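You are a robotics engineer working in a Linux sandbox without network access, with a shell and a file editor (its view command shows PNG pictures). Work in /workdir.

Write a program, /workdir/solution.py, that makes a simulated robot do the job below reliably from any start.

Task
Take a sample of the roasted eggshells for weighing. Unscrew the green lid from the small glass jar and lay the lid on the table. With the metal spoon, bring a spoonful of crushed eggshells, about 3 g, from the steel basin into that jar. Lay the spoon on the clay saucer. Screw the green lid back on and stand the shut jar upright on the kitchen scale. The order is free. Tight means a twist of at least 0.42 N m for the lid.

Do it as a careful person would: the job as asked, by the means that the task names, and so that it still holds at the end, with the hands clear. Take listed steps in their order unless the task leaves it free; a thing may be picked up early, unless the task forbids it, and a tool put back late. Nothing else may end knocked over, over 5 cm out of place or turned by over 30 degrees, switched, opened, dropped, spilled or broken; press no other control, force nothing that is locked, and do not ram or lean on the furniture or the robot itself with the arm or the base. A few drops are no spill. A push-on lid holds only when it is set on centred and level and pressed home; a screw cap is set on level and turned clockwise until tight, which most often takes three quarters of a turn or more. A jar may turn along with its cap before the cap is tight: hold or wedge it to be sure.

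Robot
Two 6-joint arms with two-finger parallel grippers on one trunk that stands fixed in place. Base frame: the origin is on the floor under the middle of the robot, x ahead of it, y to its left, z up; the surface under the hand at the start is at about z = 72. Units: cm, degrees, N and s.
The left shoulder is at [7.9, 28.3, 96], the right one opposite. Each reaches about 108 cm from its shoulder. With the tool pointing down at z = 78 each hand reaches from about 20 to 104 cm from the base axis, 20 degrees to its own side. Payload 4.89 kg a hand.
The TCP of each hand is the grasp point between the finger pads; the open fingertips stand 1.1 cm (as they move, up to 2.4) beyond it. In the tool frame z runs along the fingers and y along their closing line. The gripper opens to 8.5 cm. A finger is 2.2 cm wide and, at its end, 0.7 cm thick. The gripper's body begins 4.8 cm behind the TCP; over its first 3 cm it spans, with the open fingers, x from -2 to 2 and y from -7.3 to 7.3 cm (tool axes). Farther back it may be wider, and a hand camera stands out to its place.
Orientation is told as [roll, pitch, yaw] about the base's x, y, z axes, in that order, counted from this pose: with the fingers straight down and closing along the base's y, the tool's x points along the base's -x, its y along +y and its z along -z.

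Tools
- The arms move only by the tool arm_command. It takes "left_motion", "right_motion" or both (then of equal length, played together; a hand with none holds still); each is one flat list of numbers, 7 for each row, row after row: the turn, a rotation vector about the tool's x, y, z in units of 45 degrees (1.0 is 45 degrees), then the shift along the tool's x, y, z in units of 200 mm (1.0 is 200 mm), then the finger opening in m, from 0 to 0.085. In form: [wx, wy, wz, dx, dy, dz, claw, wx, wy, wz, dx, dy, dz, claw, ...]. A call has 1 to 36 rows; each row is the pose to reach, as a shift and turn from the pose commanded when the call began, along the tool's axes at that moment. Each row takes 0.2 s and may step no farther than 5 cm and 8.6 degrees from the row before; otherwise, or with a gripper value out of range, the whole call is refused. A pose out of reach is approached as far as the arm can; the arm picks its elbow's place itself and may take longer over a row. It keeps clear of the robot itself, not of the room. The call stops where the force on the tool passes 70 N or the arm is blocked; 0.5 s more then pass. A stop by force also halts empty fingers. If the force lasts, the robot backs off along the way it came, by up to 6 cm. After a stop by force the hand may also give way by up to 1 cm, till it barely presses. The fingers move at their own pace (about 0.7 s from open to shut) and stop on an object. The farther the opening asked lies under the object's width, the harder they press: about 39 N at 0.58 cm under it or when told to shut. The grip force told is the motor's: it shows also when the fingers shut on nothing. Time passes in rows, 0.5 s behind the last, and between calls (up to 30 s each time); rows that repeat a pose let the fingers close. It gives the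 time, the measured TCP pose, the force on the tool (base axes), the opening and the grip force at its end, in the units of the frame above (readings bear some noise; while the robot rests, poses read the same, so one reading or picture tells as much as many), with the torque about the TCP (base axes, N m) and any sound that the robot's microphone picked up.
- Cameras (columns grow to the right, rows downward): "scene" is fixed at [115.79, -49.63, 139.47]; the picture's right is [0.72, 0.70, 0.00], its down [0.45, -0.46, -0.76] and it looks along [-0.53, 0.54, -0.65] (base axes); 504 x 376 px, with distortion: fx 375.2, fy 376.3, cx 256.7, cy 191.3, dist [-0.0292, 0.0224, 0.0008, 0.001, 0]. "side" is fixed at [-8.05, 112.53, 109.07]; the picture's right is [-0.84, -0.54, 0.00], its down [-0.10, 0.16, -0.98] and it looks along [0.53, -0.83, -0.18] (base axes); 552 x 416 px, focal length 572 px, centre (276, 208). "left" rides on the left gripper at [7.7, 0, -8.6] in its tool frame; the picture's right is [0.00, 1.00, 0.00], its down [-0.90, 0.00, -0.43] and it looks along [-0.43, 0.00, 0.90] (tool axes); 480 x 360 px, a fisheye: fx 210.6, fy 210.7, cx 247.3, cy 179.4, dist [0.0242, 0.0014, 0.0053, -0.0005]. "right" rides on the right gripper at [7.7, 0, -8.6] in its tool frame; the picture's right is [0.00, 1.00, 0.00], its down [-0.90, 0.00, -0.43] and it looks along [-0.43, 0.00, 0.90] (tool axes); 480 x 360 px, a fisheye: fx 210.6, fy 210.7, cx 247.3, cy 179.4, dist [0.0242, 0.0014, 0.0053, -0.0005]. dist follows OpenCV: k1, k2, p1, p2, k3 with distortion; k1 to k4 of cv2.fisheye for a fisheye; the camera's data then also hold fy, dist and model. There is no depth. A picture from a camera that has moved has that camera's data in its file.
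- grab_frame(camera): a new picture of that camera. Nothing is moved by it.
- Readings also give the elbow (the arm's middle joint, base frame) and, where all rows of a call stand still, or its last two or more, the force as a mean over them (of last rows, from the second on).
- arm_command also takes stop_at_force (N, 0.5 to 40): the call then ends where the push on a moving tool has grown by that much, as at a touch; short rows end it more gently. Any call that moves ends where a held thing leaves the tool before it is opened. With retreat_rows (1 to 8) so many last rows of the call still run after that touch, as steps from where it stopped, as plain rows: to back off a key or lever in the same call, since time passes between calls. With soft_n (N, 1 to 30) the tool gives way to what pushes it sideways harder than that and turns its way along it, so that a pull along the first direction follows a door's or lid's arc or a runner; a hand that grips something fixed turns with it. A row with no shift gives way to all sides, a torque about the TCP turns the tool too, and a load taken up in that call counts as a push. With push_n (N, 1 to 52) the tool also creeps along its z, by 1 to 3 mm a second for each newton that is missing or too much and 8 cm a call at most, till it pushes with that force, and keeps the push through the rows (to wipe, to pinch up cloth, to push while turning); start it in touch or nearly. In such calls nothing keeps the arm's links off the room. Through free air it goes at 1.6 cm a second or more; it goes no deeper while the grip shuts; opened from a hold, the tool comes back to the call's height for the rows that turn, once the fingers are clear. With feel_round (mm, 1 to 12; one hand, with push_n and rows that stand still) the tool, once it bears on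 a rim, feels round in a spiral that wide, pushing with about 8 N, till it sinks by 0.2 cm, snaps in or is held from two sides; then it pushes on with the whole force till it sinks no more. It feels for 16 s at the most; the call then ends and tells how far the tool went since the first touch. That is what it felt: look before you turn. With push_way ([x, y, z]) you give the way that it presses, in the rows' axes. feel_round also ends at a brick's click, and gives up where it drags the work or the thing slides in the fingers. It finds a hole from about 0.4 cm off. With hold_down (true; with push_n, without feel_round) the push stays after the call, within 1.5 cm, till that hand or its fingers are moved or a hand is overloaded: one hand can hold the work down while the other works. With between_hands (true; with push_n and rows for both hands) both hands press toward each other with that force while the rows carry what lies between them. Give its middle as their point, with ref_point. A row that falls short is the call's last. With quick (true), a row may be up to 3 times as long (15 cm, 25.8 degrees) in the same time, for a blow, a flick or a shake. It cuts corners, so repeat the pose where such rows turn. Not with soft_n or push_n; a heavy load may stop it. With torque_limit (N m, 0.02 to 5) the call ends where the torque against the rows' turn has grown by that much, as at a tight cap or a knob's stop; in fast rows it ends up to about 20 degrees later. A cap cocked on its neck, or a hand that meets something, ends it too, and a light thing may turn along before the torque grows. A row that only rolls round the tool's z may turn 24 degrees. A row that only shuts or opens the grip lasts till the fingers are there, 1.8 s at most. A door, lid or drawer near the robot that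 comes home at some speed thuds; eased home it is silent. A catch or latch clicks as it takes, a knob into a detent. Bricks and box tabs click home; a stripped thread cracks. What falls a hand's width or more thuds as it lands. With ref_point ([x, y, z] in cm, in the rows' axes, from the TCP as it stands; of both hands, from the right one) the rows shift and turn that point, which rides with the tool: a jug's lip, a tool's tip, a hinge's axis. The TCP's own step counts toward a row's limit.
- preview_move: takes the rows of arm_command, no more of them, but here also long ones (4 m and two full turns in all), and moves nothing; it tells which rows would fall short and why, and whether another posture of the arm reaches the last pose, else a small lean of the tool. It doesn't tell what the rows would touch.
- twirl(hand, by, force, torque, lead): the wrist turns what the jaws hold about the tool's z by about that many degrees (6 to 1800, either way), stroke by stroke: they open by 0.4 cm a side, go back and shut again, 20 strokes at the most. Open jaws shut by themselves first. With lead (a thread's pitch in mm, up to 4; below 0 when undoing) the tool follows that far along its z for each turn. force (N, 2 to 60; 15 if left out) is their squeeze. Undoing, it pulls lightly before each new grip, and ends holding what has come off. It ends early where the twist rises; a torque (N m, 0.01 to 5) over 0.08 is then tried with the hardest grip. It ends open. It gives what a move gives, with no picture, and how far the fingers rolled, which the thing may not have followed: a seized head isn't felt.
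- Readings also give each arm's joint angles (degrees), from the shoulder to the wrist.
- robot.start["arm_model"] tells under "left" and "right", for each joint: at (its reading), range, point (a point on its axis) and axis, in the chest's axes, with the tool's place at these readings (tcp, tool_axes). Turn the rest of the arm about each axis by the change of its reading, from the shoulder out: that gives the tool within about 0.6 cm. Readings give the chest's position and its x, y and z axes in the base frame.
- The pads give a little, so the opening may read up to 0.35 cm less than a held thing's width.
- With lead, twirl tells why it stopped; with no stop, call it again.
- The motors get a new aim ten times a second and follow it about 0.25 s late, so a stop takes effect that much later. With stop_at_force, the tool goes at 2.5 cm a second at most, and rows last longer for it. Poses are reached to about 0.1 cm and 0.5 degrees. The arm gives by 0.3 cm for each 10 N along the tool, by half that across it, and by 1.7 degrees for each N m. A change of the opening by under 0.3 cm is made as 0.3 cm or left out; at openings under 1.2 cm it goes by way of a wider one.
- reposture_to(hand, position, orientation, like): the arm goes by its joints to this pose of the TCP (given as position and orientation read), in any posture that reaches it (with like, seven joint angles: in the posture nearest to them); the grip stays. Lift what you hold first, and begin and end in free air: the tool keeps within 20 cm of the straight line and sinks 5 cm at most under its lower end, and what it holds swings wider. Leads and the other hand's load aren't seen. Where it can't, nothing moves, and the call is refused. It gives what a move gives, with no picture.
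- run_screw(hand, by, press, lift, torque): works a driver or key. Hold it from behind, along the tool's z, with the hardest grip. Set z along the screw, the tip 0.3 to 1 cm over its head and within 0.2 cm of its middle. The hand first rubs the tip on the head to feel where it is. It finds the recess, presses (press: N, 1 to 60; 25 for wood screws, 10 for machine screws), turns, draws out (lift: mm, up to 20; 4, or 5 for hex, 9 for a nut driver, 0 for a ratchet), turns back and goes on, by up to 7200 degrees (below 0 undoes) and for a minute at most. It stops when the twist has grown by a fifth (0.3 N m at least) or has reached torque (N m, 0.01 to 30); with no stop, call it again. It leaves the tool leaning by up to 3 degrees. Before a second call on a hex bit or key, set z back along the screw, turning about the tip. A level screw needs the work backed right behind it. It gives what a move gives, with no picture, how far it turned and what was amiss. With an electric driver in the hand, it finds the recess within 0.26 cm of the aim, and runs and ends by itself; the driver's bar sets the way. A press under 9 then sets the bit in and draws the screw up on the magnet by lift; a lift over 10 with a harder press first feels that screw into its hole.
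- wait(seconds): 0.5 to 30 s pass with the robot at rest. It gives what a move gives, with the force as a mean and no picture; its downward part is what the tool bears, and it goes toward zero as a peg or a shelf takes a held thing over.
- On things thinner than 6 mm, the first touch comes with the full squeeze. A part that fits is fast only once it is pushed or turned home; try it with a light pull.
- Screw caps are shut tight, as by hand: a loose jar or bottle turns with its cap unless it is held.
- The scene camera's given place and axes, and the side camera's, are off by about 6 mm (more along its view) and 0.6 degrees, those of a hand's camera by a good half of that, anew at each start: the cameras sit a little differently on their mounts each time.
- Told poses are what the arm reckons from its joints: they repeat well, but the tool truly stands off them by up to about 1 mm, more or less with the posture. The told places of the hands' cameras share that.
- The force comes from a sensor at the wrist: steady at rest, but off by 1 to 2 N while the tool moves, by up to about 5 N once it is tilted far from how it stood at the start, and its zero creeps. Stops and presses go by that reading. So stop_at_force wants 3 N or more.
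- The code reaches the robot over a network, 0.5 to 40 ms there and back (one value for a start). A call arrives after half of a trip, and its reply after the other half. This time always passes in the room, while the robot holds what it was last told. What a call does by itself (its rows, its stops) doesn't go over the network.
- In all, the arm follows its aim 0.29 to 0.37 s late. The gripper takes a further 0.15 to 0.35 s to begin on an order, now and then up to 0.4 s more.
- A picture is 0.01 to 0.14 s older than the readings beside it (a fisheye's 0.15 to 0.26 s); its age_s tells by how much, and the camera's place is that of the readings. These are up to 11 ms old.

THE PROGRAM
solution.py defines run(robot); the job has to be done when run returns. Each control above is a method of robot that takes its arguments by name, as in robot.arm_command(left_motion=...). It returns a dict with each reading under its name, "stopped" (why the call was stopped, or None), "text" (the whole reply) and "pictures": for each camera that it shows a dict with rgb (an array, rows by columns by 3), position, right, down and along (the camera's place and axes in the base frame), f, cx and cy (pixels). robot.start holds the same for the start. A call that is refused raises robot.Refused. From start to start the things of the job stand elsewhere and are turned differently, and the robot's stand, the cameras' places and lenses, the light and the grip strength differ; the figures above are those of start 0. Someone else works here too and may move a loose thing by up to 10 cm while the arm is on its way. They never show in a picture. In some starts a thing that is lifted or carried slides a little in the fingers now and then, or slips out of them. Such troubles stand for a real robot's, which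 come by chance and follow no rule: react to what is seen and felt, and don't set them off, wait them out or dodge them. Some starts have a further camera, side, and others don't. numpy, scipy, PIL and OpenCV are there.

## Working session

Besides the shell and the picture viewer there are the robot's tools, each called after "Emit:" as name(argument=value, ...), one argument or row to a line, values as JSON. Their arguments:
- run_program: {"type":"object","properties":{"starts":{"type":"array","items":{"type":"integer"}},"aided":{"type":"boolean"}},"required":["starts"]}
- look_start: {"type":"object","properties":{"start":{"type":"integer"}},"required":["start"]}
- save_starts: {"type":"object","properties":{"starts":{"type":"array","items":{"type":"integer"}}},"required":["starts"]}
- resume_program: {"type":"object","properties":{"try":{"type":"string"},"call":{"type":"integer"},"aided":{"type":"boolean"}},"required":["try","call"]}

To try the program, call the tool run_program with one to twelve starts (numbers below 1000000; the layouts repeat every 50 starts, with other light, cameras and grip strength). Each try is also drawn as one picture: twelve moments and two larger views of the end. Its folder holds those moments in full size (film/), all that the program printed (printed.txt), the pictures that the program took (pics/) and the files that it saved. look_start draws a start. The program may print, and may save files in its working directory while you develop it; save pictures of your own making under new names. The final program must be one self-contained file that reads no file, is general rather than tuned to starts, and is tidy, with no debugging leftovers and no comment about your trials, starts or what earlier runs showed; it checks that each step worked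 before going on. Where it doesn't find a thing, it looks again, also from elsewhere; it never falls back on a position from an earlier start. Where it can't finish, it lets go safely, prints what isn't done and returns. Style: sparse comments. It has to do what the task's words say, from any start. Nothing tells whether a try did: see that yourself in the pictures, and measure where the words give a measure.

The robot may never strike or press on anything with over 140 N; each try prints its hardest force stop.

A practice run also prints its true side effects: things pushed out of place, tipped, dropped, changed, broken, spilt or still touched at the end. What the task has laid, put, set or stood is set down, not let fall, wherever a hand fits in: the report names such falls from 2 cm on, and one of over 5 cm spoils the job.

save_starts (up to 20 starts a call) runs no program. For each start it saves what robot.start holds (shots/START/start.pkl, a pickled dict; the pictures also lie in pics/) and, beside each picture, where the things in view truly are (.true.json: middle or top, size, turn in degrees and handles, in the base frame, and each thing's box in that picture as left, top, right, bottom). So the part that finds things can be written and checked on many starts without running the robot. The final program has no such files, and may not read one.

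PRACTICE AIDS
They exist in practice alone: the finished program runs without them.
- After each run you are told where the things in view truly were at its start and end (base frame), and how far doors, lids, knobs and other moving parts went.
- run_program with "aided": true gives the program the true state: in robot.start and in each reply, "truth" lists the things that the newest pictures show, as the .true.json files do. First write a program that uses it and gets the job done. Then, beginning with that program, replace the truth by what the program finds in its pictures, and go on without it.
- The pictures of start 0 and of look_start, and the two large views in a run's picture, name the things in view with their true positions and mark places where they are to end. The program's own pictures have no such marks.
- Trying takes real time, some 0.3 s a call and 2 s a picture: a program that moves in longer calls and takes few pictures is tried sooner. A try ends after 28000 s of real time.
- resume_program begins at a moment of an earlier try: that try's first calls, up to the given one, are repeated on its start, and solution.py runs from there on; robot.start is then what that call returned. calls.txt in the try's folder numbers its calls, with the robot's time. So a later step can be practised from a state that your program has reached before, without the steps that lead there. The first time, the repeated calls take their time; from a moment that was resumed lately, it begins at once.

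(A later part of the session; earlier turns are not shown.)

```bash
cd /workdir/dev; ./sm 016 45 | cut -c1-220 | head -120; wc -l src/*.py
```

```text
== 016_start1: s9.0(1.10) JAR=9.0@179 [318 Done.] 
== 016_start16: [65 make room beside the basin: the left arm stop] [106 make room beside the basin: the left arm stop] s6.7(1.10) JAR=6.0@250 s5.0(1.18) s4.0(1.10) s0.0(1.07) s0.0(1.16) s4.6(1.26) s0.4(1.20) s4.9(1.29) s
== 016_start19: s8.4(1.10) JAR=8.0@144 [288 Done.] 
== 016_start22: s9.1(1.10) JAR=9.0@144 [281 Done.] 
== 016_start26: s7.6(1.10) JAR=8.0@180 [316 Done.] 
== 016_start27: s7.3(1.10) JAR=8.0@165 [308 Done.] 
== 016_start36: [44 steady the jar: the left arm stopped: stopped] [60 steady the jar: the left arm stopped: stopped] s8.2(1.10) JAR=6.0@173 s1.8(1.12) JAR=10.0@191 [285 stand the jar on the scale: the right arm sto] [36
== 016_start37: s7.6(1.10) JAR=9.0@144 [281 Done.] 
== 016_start58: [65 steady the jar: the left arm stopped: stopped] [164 spoon the sample into the jar: the left arm s] s5.5(1.10) JAR=9.0@202 [291 stand the jar on the scale: the right arm sto] [376 Done.] 
== 016_start68: s6.3(1.10) JAR=7.0@156 [296 Done.] 
== 016_start7: s9.8(1.10) s3.3(1.07) JAR=5.0@155 s7.7(1.26) s0.0(1.13) s0.0(1.26) s0.0(1.39) s3.8(1.52) JAR=5.0@207 [211 spoon the sample into the jar: the spoon has ] JAR=5.0@225 s0.1(1.53) s3.6(1.66) JAR=6.0@269 s0.3(1
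== 016_start71: s7.0(1.10) JAR=7.0@177 [316 Done.] 
   75 src/a_base.py
  229 src/b_vision.py
  138 src/c_hand.py
  621 src/d_job.py
   63 src/z_dev.py
 1126 total
```

```bash
cd /workdir/dev; cat src/a_base.py src/b_vision.py
```

```text
"""Spoon a 3 g sample of eggshells into the small jar, shut it and stand it on the scale.

The left hand works the lid and the spoon; the right one steadies the jar and takes it to the scale.
Lengths are in cm and angles in degrees, in the base frame. A pose is [x, y, z, yaw, pitch, roll].
"""
from collections import namedtuple

import cv2
import numpy as np
from scipy import ndimage
from scipy.spatial.transform import Rotation

TABLE = 72.0
JAR_HEIGHT = 11.1
JAR_TOP = TABLE + JAR_HEIGHT
LID_HEIGHT = 1.5
SCALE_HEIGHT = 1.8
HEAP_TOP, HEAP_SLOPE = TABLE + 14.85, 0.425
CRUISE = JAR_TOP + 5
LOW = TABLE + 6.5

CAMERA = np.array([7.7, 0.0, -8.6])  # in the tool's frame
OPEN = 8.5
LID_WIDTHS = (6.8, 7.5)
NECK_OR_LID_WIDTHS = (6.1, 7.5)
HANDLE_WIDTHS = (0.6, 1.3)
SPOON_LEAN = 30.0
SPOON_TIP = np.array([12.45, 0.0, 1.25])
SCOOP_HEADING = 30.0

FLAKE = 0.375  # g
LEAST_SAMPLE, SAMPLE, MOST_SAMPLE = 2.6, 3.0, 3.6  # g
TIGHT = 0.7  # N m

UP = np.array([0.0, 0.0, 1.0])


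def vec(*values):
    return np.array(values, float)


def at(point, z):
    return vec(point[0], point[1], z)


def way(angle):
    return vec(np.cos(np.radians(angle)), np.sin(np.radians(angle)), 0)


def bearing(vector):
    return np.degrees(np.arctan2(vector[1], vector[0]))


def apart(a, b):
    return np.hypot(a[0] - b[0], a[1] - b[1])


def gap_between(first, second):
    """The least level distance between two points or segments."""
    a, b = (np.linspace(ends[0], ends[-1], 30)[:, :2] for ends in map(np.atleast_2d, (first, second)))
    return np.linalg.norm(a[:, None] - b, axis=-1).min()


def wrap(angle, about=0.0):
    return (angle - about + 180) % 360 - 180 + about


def turned(angles):
    return Rotation.from_euler('ZYX', angles, degrees=True).as_matrix()


def tool_axes(pose):
    return turned(pose[3:]) * [-1, 1, -1]


# ---------------------------------------------------------------- seeing

# Half the outline of the open gripper in its camera, in focal lengths from the picture's centre.
GRIPPER = np.array([(0, .55), (.3, .57), (.35, .5), (.3, .25), (.33, .13), (.48, .16), (.6, .34),
                    (.8, .35), (1, .66), (1, 1), (0, 1)])

Cues = namedtuple('Cues', 'light warmth seen')
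Shape = namedtuple('Shape', 'points normals edge turns cell least parts', defaults=[1])
Sighting = namedtuple('Sighting', 'place yaw score fitted')


class View:
    """A picture from a hand's fisheye camera."""

    def __init__(self, picture, shift=0.0):
        self.rgb = np.asarray(picture['rgb'], np.float32)
        self.position = np.asarray(picture['position'], float) + shift
        self.axes = np.array([picture[key] for key in ('right', 'down', 'along')], float)
        self.focal = vec(picture['f'], picture['fy'])
        self.centre = vec(picture['cx'], picture['cy'])
        self.lens = [*picture['dist'][3::-1], 1]
        seen = np.zeros(self.rgb.shape[:2], np.float32)
        cv2.circle(seen, self.centre.astype(int).tolist(), int(1.13 * self.focal[0]), 1, -1)
        for side in (-1, 1):
            cv2.fillPoly(seen, [np.int32(self.centre + GRIPPER * [side, 1] * self.focal)], 0)
        smooth = cv2.GaussianBlur(self.rgb, (0, 0), 0.6) + 8
        self.cues = np.dstack([np.log(smooth.mean(2)), np.log(smooth[..., 0] / smooth[..., 1]), seen])

    def project(self, points):
        local = (points - self.position) @ self.axes.T
        radius = np.hypot(local[..., :1], local[..., 1:2]) + 1e-9
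        angle = np.arctan2(radius, local[..., 2:])
        return self.centre + self.focal * local[..., :2] / radius * angle * np.polyval(self.lens, angle ** 2)

    def sample(self, image, points):
        where = np.moveaxis(self.project(points)[..., ::-1], -1, 0)
        return np.array([ndimage.map_coordinates(layer, where, order=1) for layer in np.moveaxis(image, -1, 0)])


def soft(value, scale):
    return value / (np.abs(value) + scale)


def ramp(value, low, high):
    return np.clip((value - low) / (high - low), 0, 1)


def spoon_edge(inner, outer, across):
    dimmest, wood = np.minimum(outer.light, across.light), np.minimum(outer.warmth, across.warmth)
    contrast = np.maximum(dimmest - inner.light, (inner.light - np.maximum(outer.light, across.light)) / 2)
    by_light = ramp(inner.warmth, 0.45, 0.25) * soft(np.maximum(contrast, 0), 0.25)
    by_colour = soft(np.maximum(wood - inner.warmth, -0.015), 0.07)
    return np.clip(np.maximum(wood / 0.15, dimmest - 4.3), 0.3, 1) * (by_light + by_colour) / 2


def steel_edge(inner, outer, across):
    grey = ramp(inner.warmth, 0.55, 0.35) * ramp(inner.warmth, -0.3, -0.15)
    contrast = soft(outer.warmth - inner.warmth, 0.08) + soft(np.abs(outer.light - inner.light), 0.3)
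    return np.clip(outer.warmth / 0.12, 0.3, 1) * grey * contrast / 2


def dark_edge(inner, outer, across):
    change = outer.light - inner.light
    return soft(np.maximum(change, -change / 3) + 2 * np.maximum(outer.warmth - inner.warmth, 0), 0.8)


def green_edge(inner, outer, across):
    return ramp(inner.warmth, 0, -0.25) * soft(np.maximum(outer.warmth - inner.warmth, 0), 0.7)


def clay_edge(inner, outer, across):
    return np.clip(outer.warmth / 0.1, 0.3, 1) * soft(inner.warmth - outer.warmth, 0.15)


def circle(radius, height, count):
    normals = np.array([way(angle) for angle in np.arange(count) * 360 / count])
    return radius * normals + height * UP, normals


def rectangle(length, width, height):
    points, normals = [], []
    for angle, depth, side in zip(range(0, 360, 90), [length, width] * 2, [width, length] * 2):
        for along in np.linspace(2 - side / 2, side / 2 - 2, 10):
            points.append(at(way(angle) * depth / 2 + way(angle + 90) * along, height))
            normals.append(way(angle))
    return np.array(points), np.array(normals)


def spoon_outline():
    """Handle, then bowl, as it lies; the origin is on the table under the place to grip."""
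    handle = [(x, np.interp(x, [-6, -4, 0, 5.5], [.5, .55, .48, .29]), np.interp(x, [-6.4, 0, 5], [.2, .9, 1.6]))
              for x in np.linspace(-5.6, 5.4, 11)]
    bowl = [(9.45 - 3 * np.cos(a), 1.92 * np.sin(a) * (1 + 0.1 * np.cos(a)), SPOON_TIP[2])
            for a in np.radians(np.linspace(33, 173, 11))]
    sides = []
    for points in (np.array(handle), np.array(bowl)):
        normals = np.cross(UP, np.gradient(points, axis=0))
        normals /= np.linalg.norm(normals, axis=1, keepdims=True)
        sides += [np.stack([points, normals]) * [1, side, 1] for side in (-1, 1)]
    return np.concatenate(sides, axis=1)


SPOON = Shape(*spoon_outline(), spoon_edge, range(0, 360, 3), cell=0.25, least=0.24, parts=2)
HELD_SPOON = SPOON._replace(edge=dark_edge)
SCALE = Shape(*rectangle(22, 17, SCALE_HEIGHT), steel_edge, range(-90, 90, 3), cell=0.4, least=0.38)
BASIN = Shape(*circle(17.9, 10.0, 90), steel_edge, [0], cell=0.4, least=0.3)
SAUCER = Shape(*circle(7.45, 2.7, 48), clay_edge, [0], cell=0.35, least=0.28)
LID = Shape(*circle(3.55, 0, 48), green_edge, [0], cell=0.3, least=0.3)


def probes(shape, gap):
    """For each point of the outline: just inside, just outside, and outside on the other side."""
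    room = np.abs(shape.points[:, 1:2]) + np.abs(shape.normals[:, :1])
    outer = shape.points + gap * shape.normals
    return np.array([shape.points - np.minimum(gap, room) * shape.normals, outer, outer * [1, -1, 1]])


def match(view, shape, poses, gap):
    points = np.einsum('kij,spj->spki', turned(poses[:, 3:]), probes(shape, gap)) + poses[:, :3]
    inner, outer, across = (Cues(*cues) for cues in np.swapaxes(view.sample(view.cues, points), 0, 1))
    seen = (inner.seen * outer.seen).reshape(shape.parts, -1, len(poses))
    supports = (seen * shape.edge(inner, outer, across).reshape(seen.shape)).mean(1) / np.maximum(seen.mean(1), 0.75)
    return np.maximum(supports, 0).prod(0) ** (1 / shape.parts)


def refine(view, shape, pose, spread):
    """Cross-entropy search for the pose near the given one at which the outline fits best."""
    random = np.random.default_rng(0)
    finest = max(0.1, np.linalg.norm(view.position - pose[:3]) / 170)
    mean, scatter = np.zeros(6), np.eye(6)
    for gap in np.geomspace(max(0.4, finest), finest, 14):
        tries = random.multivariate_normal(mean, scatter, 300)
        scores = match(view, shape, pose + tries * spread, gap) - 0.003 * (tries ** 2).sum(1)
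        best = tries[np.argsort(scores)[-40:]]
        mean, scatter = best.mean(0), 0.9 * np.cov(best.T) + 0.2 * scatter
    return pose + mean * spread, scores.max()


def scan(view, shape, around, reach):
    """The best fit of the outline on a grid of places and turns round a point."""
    cell = shape.cell
    half, rim = int(reach / cell), int(np.hypot(*shape.points.T[:2]).max() / cell) + 3
    axis = np.arange(-half - rim, half + rim + 1) * cell
    grid = around + np.stack(np.broadcast_arrays(axis[:, None], axis, 0), -1)
    cues = view.sample(view.cues, grid + shape.points[:, 2].mean() * UP)
    places = grid[rim:-rim, rim:-rim]
    off_robot = places[..., 0] > 25

    def shifted(offset):
        i, j = rim + np.rint(offset[:2] / cell).astype(int)
        return Cues(*cues[:, i:i + 2 * half + 1, j:j + 2 * half + 1])

    def support(part):
        total = count = 0
        for points in part:
            inner, outer, across = map(shifted, points)
            seen = inner.seen * outer.seen
            total, count = total + seen * shape.edge(inner, outer, across), count + seen
        return np.maximum(total, 0) / np.maximum(count, 0.75 * len(part))

    best, pose = 0, None
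    parts = np.array_split(np.swapaxes(probes(shape, 1.5 * cell), 0, 1), shape.parts)
    for yaw in shape.turns:
        supports = [support(part @ turned([yaw, 0, 0]).T) for part in parts]
        scores = off_robot * np.prod(supports, axis=0) ** (1 / shape.parts)
        index = np.unravel_index(scores.argmax(), scores.shape)
        if scores[index] > best:
            best, pose = scores[index], vec(*places[index], yaw, 0, 0)
    return pose, best


def find(view, shape, around, reach):
    pose, score = scan(view, shape, around, reach)
    if score < shape.least:
        return None
    spread = vec(0.4, 0.4, 0.5, 0, 0, 0) if len(shape.turns) == 1 else vec(0.3, 0.3, 0, 2, 0, 0)
    pose, _ = refine(view, shape, pose, spread)
    ray = pose[:3] + shape.points[:, 2].mean() * UP - view.position
    return Sighting(pose[:3] + ray * (around[2] - pose[2]) / ray[2], pose[3], score, pose[:3])


def find_held_spoon(view, expected):
    """The spoon's pose near the expected one, or None; it may have slid and pivoted between the pads."""
    fits = [refine(view, HELD_SPOON, expected + vec(0, 0, 0, 0, pivot, 0), vec(0.4, 0.4, 0.05, 1.5, 4, 0))
            for pivot in (0, -15, 15)]
    pose, score = max(fits, key=lambda fit: fit[1] - abs(fit[0][4] - expected[4]) / 200)
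    return pose if score > HELD_SPOON.least else None


def patch(view, pose, middle, size, cell):
    """Local coordinates and colours of a square patch that lies level in a thing's frame."""
    x, y = np.meshgrid(*[np.arange(-size / 2, size / 2, cell)] * 2)
    points = pose[:3] + (middle + np.dstack([x, y, 0 * x])) @ turned(pose[3:]).T
    return x, y, view.sample(view.rgb, points)


def grams_on_spoon(view, pose):
    """Judged by the share of the dark bowl that the flakes and their mirror images cover."""
    x, y, colour = patch(view, pose, vec(9.45, 0, SPOON_TIP[2]), 8, 0.05)
    radius = np.hypot(x / 3, y / (1.92 * (1 - x / 30)))
    white = colour.min(0)
    cover = np.mean(white[radius < 0.93] > np.percentile(white[radius > 1.15], 90) / 2)
    return FLAKE * np.interp(cover, [0.1, 0.3, 0.45, 0.65, 0.8, 0.9], [0, 2, 3.8, 7.4, 10.3, 14])


def grams_in_jar(views, jar):
    """Flakes, lit or shaded, lack the green of the jar's bottom; unlike glare, they stay put from view to view."""
    lacks = []
    for view in views:
        x, y, colour = patch(view, vec(*at(jar, TABLE), 0, 0, 0), 1.0 * UP, 11, 0.08)
        red, green, _ = ndimage.gaussian_filter(colour, (0, 2, 2))
        central = np.hypot(x, y) < 3
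        tint = green - red * np.sqrt(0.85 * np.median(green[central]) / np.median(red[central]))
        tint /= np.percentile(tint[central], 65)
        regions = ndimage.label((tint > 0.5) & (green > 0.7 * np.median(green[central])))[0]
        bottom = regions == np.bincount(regions.ravel(), regions.ravel() > 0).argmax()
        middle, radius = cv2.minEnclosingCircle(np.float32([x[bottom], y[bottom]]).T)
        if 3.3 < radius < 4.7:
            lacks.append((np.hypot(x - middle[0], y - middle[1]) < radius - 0.35) * (1 - tint))
    if not lacks:
        return None
    lack, peaks = np.min(lacks, axis=0), []
    for _ in range(30):
        peak = lack.argmax()
        peaks.append(lack.flat[peak])
        lack[np.hypot(x - x.flat[peak], y - y.flat[peak]) < 0.7] = 0
    return FLAKE * sum(peak > max(0.5, 0.78 * peaks[2]) for peak in peaks)
```

```bash
cd /workdir/dev; cat src/c_hand.py; sed -n 1,300p src/d_job.py
```

```text
# ---------------------------------------------------------------- moving

class Setback(Exception):
    """Something went wrong that another try may put right."""


def line(start, end, step=4.0, turn=7.5):
    change = end - start
    count = int(np.ceil(max(np.linalg.norm(change[:3]) / step, np.linalg.norm(change[3:]) / turn, 1)))
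    return list(np.linspace(start, end, count + 1)[1:])


def through(poses, **limits):
    return [pose for start, end in zip(poses, poses[1:]) for pose in line(start, end, **limits)]


class Hand:
    def __init__(self, robot, name):
        self.robot, self.name, self.reading = robot, name, robot.start
        self.aim = np.zeros(6)
        self.aim = self.pose
        self.claw = OPEN
        self.load = None
        self.camera_shift = None

    def read(self, key):
        return np.asarray(self.reading[f'{self.name}_{key}'], float)

    @property
    def pose(self):
        roll, pitch, yaw = self.read('orientation')
        return vec(*self.read('position'), wrap(yaw, self.aim[3]), pitch, roll)

    def miss(self, poses):
        change = poses - self.pose
        return np.linalg.norm(change[..., :3], axis=-1) + 0.15 * np.linalg.norm(wrap(change[..., 3:]), axis=-1)

    def rows(self, path):
        axes, rows = tool_axes(self.aim), []
        for pose in path:
            turn = Rotation.from_matrix(axes.T @ tool_axes(pose)).as_rotvec() / (np.pi / 4)
            rows += [*turn, *(pose[:3] - self.aim[:3]) @ axes / 20, self.claw / 100]
        return {f'{self.name}_motion': [float(value) for value in rows]}

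    def play(self, path, **options):
        """Follows the poses; returns why it ended early, or None."""
        for first in range(0, len(path), 36):
            part = path[first:first + 36]
            self.reading = self.robot.arm_command(**self.rows(part), **options)
            if self.reading['stopped'] or self.miss(part[-1]) > 0.9:
                passed = np.array(through([self.aim, *part], step=0.02, turn=0.15))
                self.aim = passed[self.miss(passed).argmin()]
                if self.miss(self.aim) > 0.4 or 'stop_at_force' not in options:
                    self.aim = self.pose
                return self.reading['stopped'] or 'it fell short'
            self.aim = part[-1]
        return None

    def follow(self, path, **options):
        reason = self.play(path, **options)
        if reason:
            raise Setback(f'the {self.name} arm stopped: {reason}')

    def goal(self, place=None, yaw=None, pitch=None):
        return vec(*(self.aim[:3] if place is None else place), self.aim[3] if yaw is None else yaw,
                   self.aim[4] if pitch is None else pitch, 0)

    def move(self, place=None, yaw=None, pitch=None, step=4.0, **options):
        self.follow(line(self.aim, self.goal(place, yaw, pitch), step), **options)

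    def spin(self, yaw):
        """Rows that only turn the upright tool about itself may be longer than others."""
        upright = self.goal(pitch=0)
        if abs(yaw - upright[3]) > 0.5:
            self.follow([upright, *line(upright, self.goal(yaw=yaw, pitch=0), turn=20)])
            self.settle()

    def route(self, goal, height=CRUISE):
        """Up to a height that clears the jar, across, and down; a short hop goes straight."""
        if apart(goal, self.aim) < 2 and np.abs(goal - self.aim)[3:].max() < 15:
            return [self.aim, goal]
        return [self.aim, *(vec(*at(end, max(end[2], height)), *end[3:]) for end in (self.aim, goal)), goal]

    def travel(self, place, yaw=None, pitch=None, height=CRUISE):
        self.follow(through(self.route(self.goal(place, yaw, pitch), height), step=3.0 if self.load else 4.0))

    def reaches(self, goal):
        path = through(self.route(goal), step=15, turn=40)
        return 'fall short' not in self.robot.preview_move(**self.rows(path))['text']

    def touch(self, expected, force=3.5, step=0.3):
        """Goes down till it meets something; returns how far over the expected height that was."""
        for _ in range(3):
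            before = self.aim[2]
            self.play(line(self.aim, self.goal(at(self.aim, expected - 0.7)), step), stop_at_force=force)
            if self.aim[2] < expected + 0.3 or before - self.aim[2] < 0.15:
                break
        return self.aim[2] - expected

    def press(self, path, **options):
        """Follows the poses while pushing down lightly."""
        self.reading = self.robot.arm_command(**self.rows(path), push_n=6, **options)
        self.aim = self.pose

    def grip(self, opening):
        self.claw = opening
        self.play([self.aim])
        return float(self.read('width'))

    def grasp(self, thing, widths):
        if not widths[0] < self.grip(0) < widths[1]:
            raise Setback(f'the fingers missed the {thing}')
        self.load = thing

    def release(self, opening=OPEN):
        self.load = None
        self.grip(opening)

    def rise(self, height=CRUISE):
        if self.aim[2] < height:
            self.play(line(self.aim, self.goal(at(self.aim, height)), 3.0))

    def rest(self):
        self.reading = self.robot.wait(seconds=0.5)
        return self.read('mean force')

    def settle(self):
        """After a move through free air the hand stands where it is aimed."""
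        if self.miss(self.aim) > 0.2:
            self.aim = self.pose

    def look(self):
        self.rest()
        self.settle()
        shift = 0.0 if self.camera_shift is None else tool_axes(self.pose) @ self.camera_shift
        return View(self.robot.grab_frame(camera=self.name)['pictures'][self.name], shift)


# ---------------------------------------------------------------- the job

# Where each hand looks from: x, y, z and pitch.
LOOKOUTS = {
    'left': [(66, 28, 102, 5), (52, 32, 98, 20), (54, 8, 98, 20), (48, 48, 98, 20), (66, 8, 102, 15),
             (42, 18, 96, 15), (52, -14, 100, 20)],
    'right': [(64, -28, 100, 12), (52, -24, 100, 20), (74, -34, 102, 15), (54, -42, 100, 20), (56, -4, 100, 15)],
}
RIGHT_ASIDE = vec(48, -68, 102)
STEADY_YAW, STEADY_PITCH = 90.0, -60.0
STROKE_FROM, STROKE_TO = -135.0, -45.0
STROKE_RISE = 0.1
THREAD_DEPTH = 0.35


def right_hand_span(jar, length=25):
    """The room that the right hand takes up when it steadies the jar."""
    return [jar, jar - length * way(STEADY_YAW)]


class Job:
    def __init__(self, robot):
        self.robot = robot
        self.left, self.right = Hand(robot, 'left'), Hand(robot, 'right')
        self.shoulder = at(robot.start['arm_model']['left']['point'][0], 0)
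        self.basin = self.pan = self.saucer = self.spoon = self.jar = self.lid = None
        self.steadied = False
        self.lid_turn = 0.0
        self.spoon_offset, self.spoon_lean, self.spoon_turn = np.zeros(3), 0.0, 180
        self.spoon_laden = False
        self.skim_depth, self.scoops = 1.1, 0

    # ------------------------------------------------------------ finding things

    def search(self, hand, shape, name, height, near):
        """Looks from one place after another, the nearest first, till the thing is plainly seen."""
        best, reach = None, 22 if shape is SPOON else 32
        far_edge = np.inf if self.basin is None else self.basin[0] - 2
        for post in sorted(LOOKOUTS[hand.name], key=lambda post: apart(post, near)):
            over_other_arm = self.steadied and post[1] < self.jar[1] - 10
            if over_other_arm or not hand.reaches(hand.goal(post[:3], 0, post[3])):
                continue
            hand.travel(post[:3], 0, post[3], height=96)
            view = hand.look()
            seen = find(view, shape, vec(min(view.position[0], far_edge - reach), view.position[1], height), reach)
            if seen and (best is None or seen.score > best.score):
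                best = seen
            if best and best.score > shape.least + 0.07:
                break
        if best is None:
            raise Setback(f'the {name} is not to be seen')
        return best

    def right_hand_aside(self):
        if apart(self.right.aim, RIGHT_ASIDE) > 1:
            self.right.travel(RIGHT_ASIDE, 0, 0, height=98)

    def find_pan(self):
        scale = self.search(self.right, SCALE, 'scale', TABLE, LOOKOUTS['right'][0])
        self.pan = scale.place + 1.8 * way(scale.yaw)  # the display takes up the near end

    def survey(self):
        self.find_pan()
        self.saucer = self.search(self.right, SAUCER, 'saucer', TABLE, self.right.aim).place
        self.right_hand_aside()
        self.basin = self.search(self.left, BASIN, 'basin', TABLE, LOOKOUTS['left'][0]).place
        self.jar = self.search(self.left, LID, 'jar', JAR_TOP, LOOKOUTS['left'][2]).place

    def calibrate(self, hand, lid):
        """The lid must come out at one place however the wrist is turned: that gives the camera's offset."""
        sides, points, yaw = [], [], hand.aim[3]
        for turn in (45, -45, 0):
            hand.spin(yaw + turn)
            seen = find(hand.look(), LID, lid, 2.5)
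            if seen is None:
                return
            sides.append(np.hstack([np.eye(3, 2), -tool_axes(hand.pose)]))
            points.append(seen.fitted - lid[2] * UP)
        solution, misfit = np.linalg.lstsq(np.vstack(sides), np.concatenate(points), rcond=None)[:2]
        if misfit.sum() < 0.1:
            hand.camera_shift = solution[2:]

    def hover_over_lid(self, hand, place, yaw_for=lambda place: 0.0):
        """Brings the open hand over the lid, wherever that now is; returns the middle of its top."""
        for _ in range(7):
            hand.travel(place + 4.5 * UP, yaw_for(place), 0)
            seen = find(hand.look(), LID, place, 12)
            if seen is None:
                seen = self.search(hand, LID, 'lid', place[2], place)
            elif hand.camera_shift is None and apart(seen.place, place) < 1.5:
                self.calibrate(hand, seen.place)
            elif apart(seen.place, place) < 0.8:
                return seen.place
            place = seen.place
        raise Setback('the lid could not be located')

    # ------------------------------------------------------------ the jar

    def work_place(self):
        """Beside the basin, with room behind the jar for the right hand."""
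        places = [at(self.basin, JAR_TOP) - 25.2 * way(angle) for angle in (31, 22, 12, 2)]
        return max(places, key=lambda place: min(11, gap_between(self.saucer, right_hand_span(place, 17))))

    def clear_work_place(self):
        self.jar = self.hover_over_lid(self.left, self.jar)
        self.spoon = self.search(self.left, SPOON, 'spoon', TABLE, LOOKOUTS['left'][1])
        in_the_way = gap_between(self.spoon_span(), right_hand_span(self.work_place())) < 18
        if in_the_way or self.spoon_stance(SPOON_LEAN) is None:
            self.shift_spoon()

    def carry_jar(self, hand, goal, by=()):
        for _ in range(3):
            self.jar = self.hover_over_lid(hand, self.jar)
            if apart(self.jar, goal) < 1.2:
                return
            hand.move(self.jar + 3 * UP)
            hand.move(self.jar + 0.1 * UP, stop_at_force=5)
            hand.grasp('jar', LID_WIDTHS)
            stops = [at(place, JAR_TOP + 3.8) for place in (self.jar, *by, goal)] + [goal + 1.2 * UP]
            hand.follow(through([hand.aim, *map(hand.goal, stops)], step=2.0))
            if hand.touch(goal[2] + 0.1, force=4) > 1:
                raise Setback('something is under the jar')
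            hand.release()
            self.jar = goal
        raise Setback('the jar does not stay where it is put')

    def steady_jar(self):
        self.carry_jar(self.left, self.work_place())
        self.left.move(self.jar + 9 * UP, -90)
        right, jar = self.right, self.jar

        def behind(distance, z=TABLE + 5.5):
            return at(jar, z) - distance * way(STEADY_YAW)

        def check_jar(slack):
            seen = find(self.left.look(), LID, jar, 12)
            if seen is None or apart(seen.place, jar) > slack:
                raise Setback('the jar has moved')
            self.jar = seen.place

        right.travel(behind(12, 94), STEADY_YAW, STEADY_PITCH)
        self.steadied = True
        try:
            right.move(behind(5, TABLE + 10))
            check_jar(0.5)
            right.move(behind(4), stop_at_force=5)
            check_jar(0.5)
            # The jar is almost as wide as the open fingers: a light pinch with their tips centres it first.
            right.move(behind(2.4), step=0.5, stop_at_force=5)
            right.grip(7.9)
            right.grip(OPEN)
            right.move(behind(1.0), step=0.4, stop_at_force=6)
            if not 7.9 < right.grip(0) < 8.45:
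                raise Setback('the fingers missed the jar')
            check_jar(0.9)
        except Setback:
            self.let_go_of_jar()
            self.saucer = self.search(right, SAUCER, 'saucer', TABLE, LOOKOUTS['right'][1]).place
            raise
        self.jar = self.hover_over_lid(self.left, self.jar, lambda place: -90.0)

    def let_go_of_jar(self):
        if self.steadied:
            right, back = self.right, -way(STEADY_YAW)
            right.release()
            right.play(line(right.aim, right.goal(right.aim[:3] + 3.5 * back), 0.6))
            right.rise(TABLE + 10)
            right.play(line(right.aim, right.goal(at(right.aim, 94) + 8 * back)))
            self.steadied = False

    def weigh_jar(self):
        self.left.travel(at(self.basin + vec(-30, 15, 0), 98), -90, 0)
        self.let_go_of_jar()
        self.find_pan()
        try:
            self.carry_jar(self.right, at(self.pan, JAR_TOP + SCALE_HEIGHT), [vec(self.basin[0] - 21, self.pan[1])])
        except Setback:
            self.jar = at(self.right.aim, JAR_TOP + SCALE_HEIGHT * (apart(self.right.aim, self.pan) < 11))
            raise
        self.find_pan()
        if apart(self.jar, self.pan) > 3:
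            raise Setback('the jar is not in the middle of the pan')

    # ------------------------------------------------------------ the lid

    def grip_top(self, yaw, above):
        """Shuts the fingers on the lid or the bare neck; returns the force read while they were still free."""
        left = self.left
        left.spin(yaw)
        left.move(self.jar + above * UP, pitch=0, step=1, stop_at_force=5)
        slack = left.rest()
        left.grasp('top of the jar', NECK_OR_LID_WIDTHS)
        return slack

    def lift_lid(self, slack):
        """Pulls lightly on the held lid and lifts it off, unless the thread holds it."""
        left = self.left
        grip = left.aim[:3]
        for pull in (0.4, 0.8):
            left.move(grip + pull * UP, step=0.2)
            if left.rest()[2] < slack[2] - 2.5:
                left.load = 'top of the jar'
                left.move(grip)
                return False
        left.load = 'lid'
        left.move(at(grip, JAR_TOP + 2.5), step=0.5, stop_at_force=8)
        return True

    def lid_yaw(self, place):
        """The camera points away from the jar and the right hand."""
        return bearing(vec(self.jar[0] - place[0], min(0, self.jar[1] - place[1])))

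    def lay_lid(self):
        def room(place):
            return min(10, gap_between(place, self.spoon_span()), apart(place, self.saucer) - 6)

        left = self.left
        self.lid = max((at(self.jar + vec(-17, y, 0), TABLE + LID_HEIGHT) for y in (0, -6, 6, -12, 12, 18)), key=room)
        left.travel(self.lid + 1.8 * UP, self.lid_yaw(self.lid), 0, height=JAR_TOP + 2.5)
        left.touch(self.lid[2] + 0.1)
        left.release()

    def take_lid(self):
        left = self.left
        self.lid = self.hover_over_lid(left, self.lid, self.lid_yaw)
        cramped = gap_between(self.lid, right_hand_span(self.jar)) < 15.5
        left.move(self.lid + 3 * UP, left.aim[3] + (0 if cramped else 45))
        left.move(self.lid + 0.3 * UP, stop_at_force=5)
        left.grasp('lid', LID_WIDTHS)
        if cramped:
            raise Setback('the lid must lie farther from the right hand')
        # Gripped one way and then the other, the lid comes to the middle of the hand.
        left.release()
        left.spin(left.aim[3] - 90)
        left.grasp('lid', LID_WIDTHS)

    def open_jar(self):
        left = self.left
        left.travel(self.jar + 3 * UP, STROKE_FROM, 0)
        for stroke in range(8):
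            slack = self.grip_top(STROKE_FROM, 0.1 + STROKE_RISE * stroke)
            if left.read('width') < LID_WIDTHS[0]:
                left.release()
                self.lid = self.search(left, LID, 'lid', TABLE + LID_HEIGHT, self.jar).place
                break
            left.move(left.aim[:3] + STROKE_RISE * UP, STROKE_TO)
            if self.lift_lid(slack):
                self.lay_lid()
                break
            left.release()
        else:
            raise Setback('the lid does not come off')
        self.lid = self.hover_over_lid(left, self.lid, self.lid_yaw)

    def yield_to_neck(self, slack):
        """The push of the gripped neck leads the hand to the jar's axis, along the closing line."""
        left = self.left
        across = way(left.aim[3] + 90)
        for _ in range(4):
            push = (left.rest() - slack) @ across
            self.jar = self.jar + ((left.pose[:3] - self.jar) @ across + 0.03 * push) * across
            if abs(push) < 1.5:
                break
            left.move(at(self.jar, left.aim[2]))
        left.release()

    def set_lid_on(self):
        left = self.left
        self.take_lid()
        seated = left.pose[2] - self.lid[2] + JAR_TOP + THREAD_DEPTH
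        left.travel(at(self.jar, seated + 1.4), STROKE_TO, 0, height=JAR_TOP + 3.5)
        slack = left.rest()
        if left.touch(seated, force=3.5, step=0.1) > 0.25:
            left.press([left.aim] * 3, feel_round=6)
        left.press([left.aim] * 3 + line(left.aim, left.goal(yaw=STROKE_FROM)))
        if self.lift_lid(slack):
            raise Setback('the lid has not taken its thread')
        self.lid_turn = STROKE_TO - STROKE_FROM

    def screw_tight(self):
        left = self.left
        for _ in range(8):
            left.spin(STROKE_TO)
            slack, tight = left.read('wrist_torque')[2], False
            self.grip_top(STROKE_TO, 0.35)
            stroke = line(left.aim, left.goal(left.aim[:3] - STROKE_RISE * UP, STROKE_FROM), turn=5)
            if left.play(stroke, torque_limit=0.35):
                for _ in range(8):
                    tight = left.read('wrist_torque')[2] - slack > TIGHT
                    left.move(yaw=left.aim[3] + (1 if tight else -3))
                    if tight:
                        break
            self.lid_turn += STROKE_TO - left.aim[3]
            left.release()
            if tight:
                return
        raise Setback('the lid does not get tight')

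    def shut_jar(self):
        left = self.left
```

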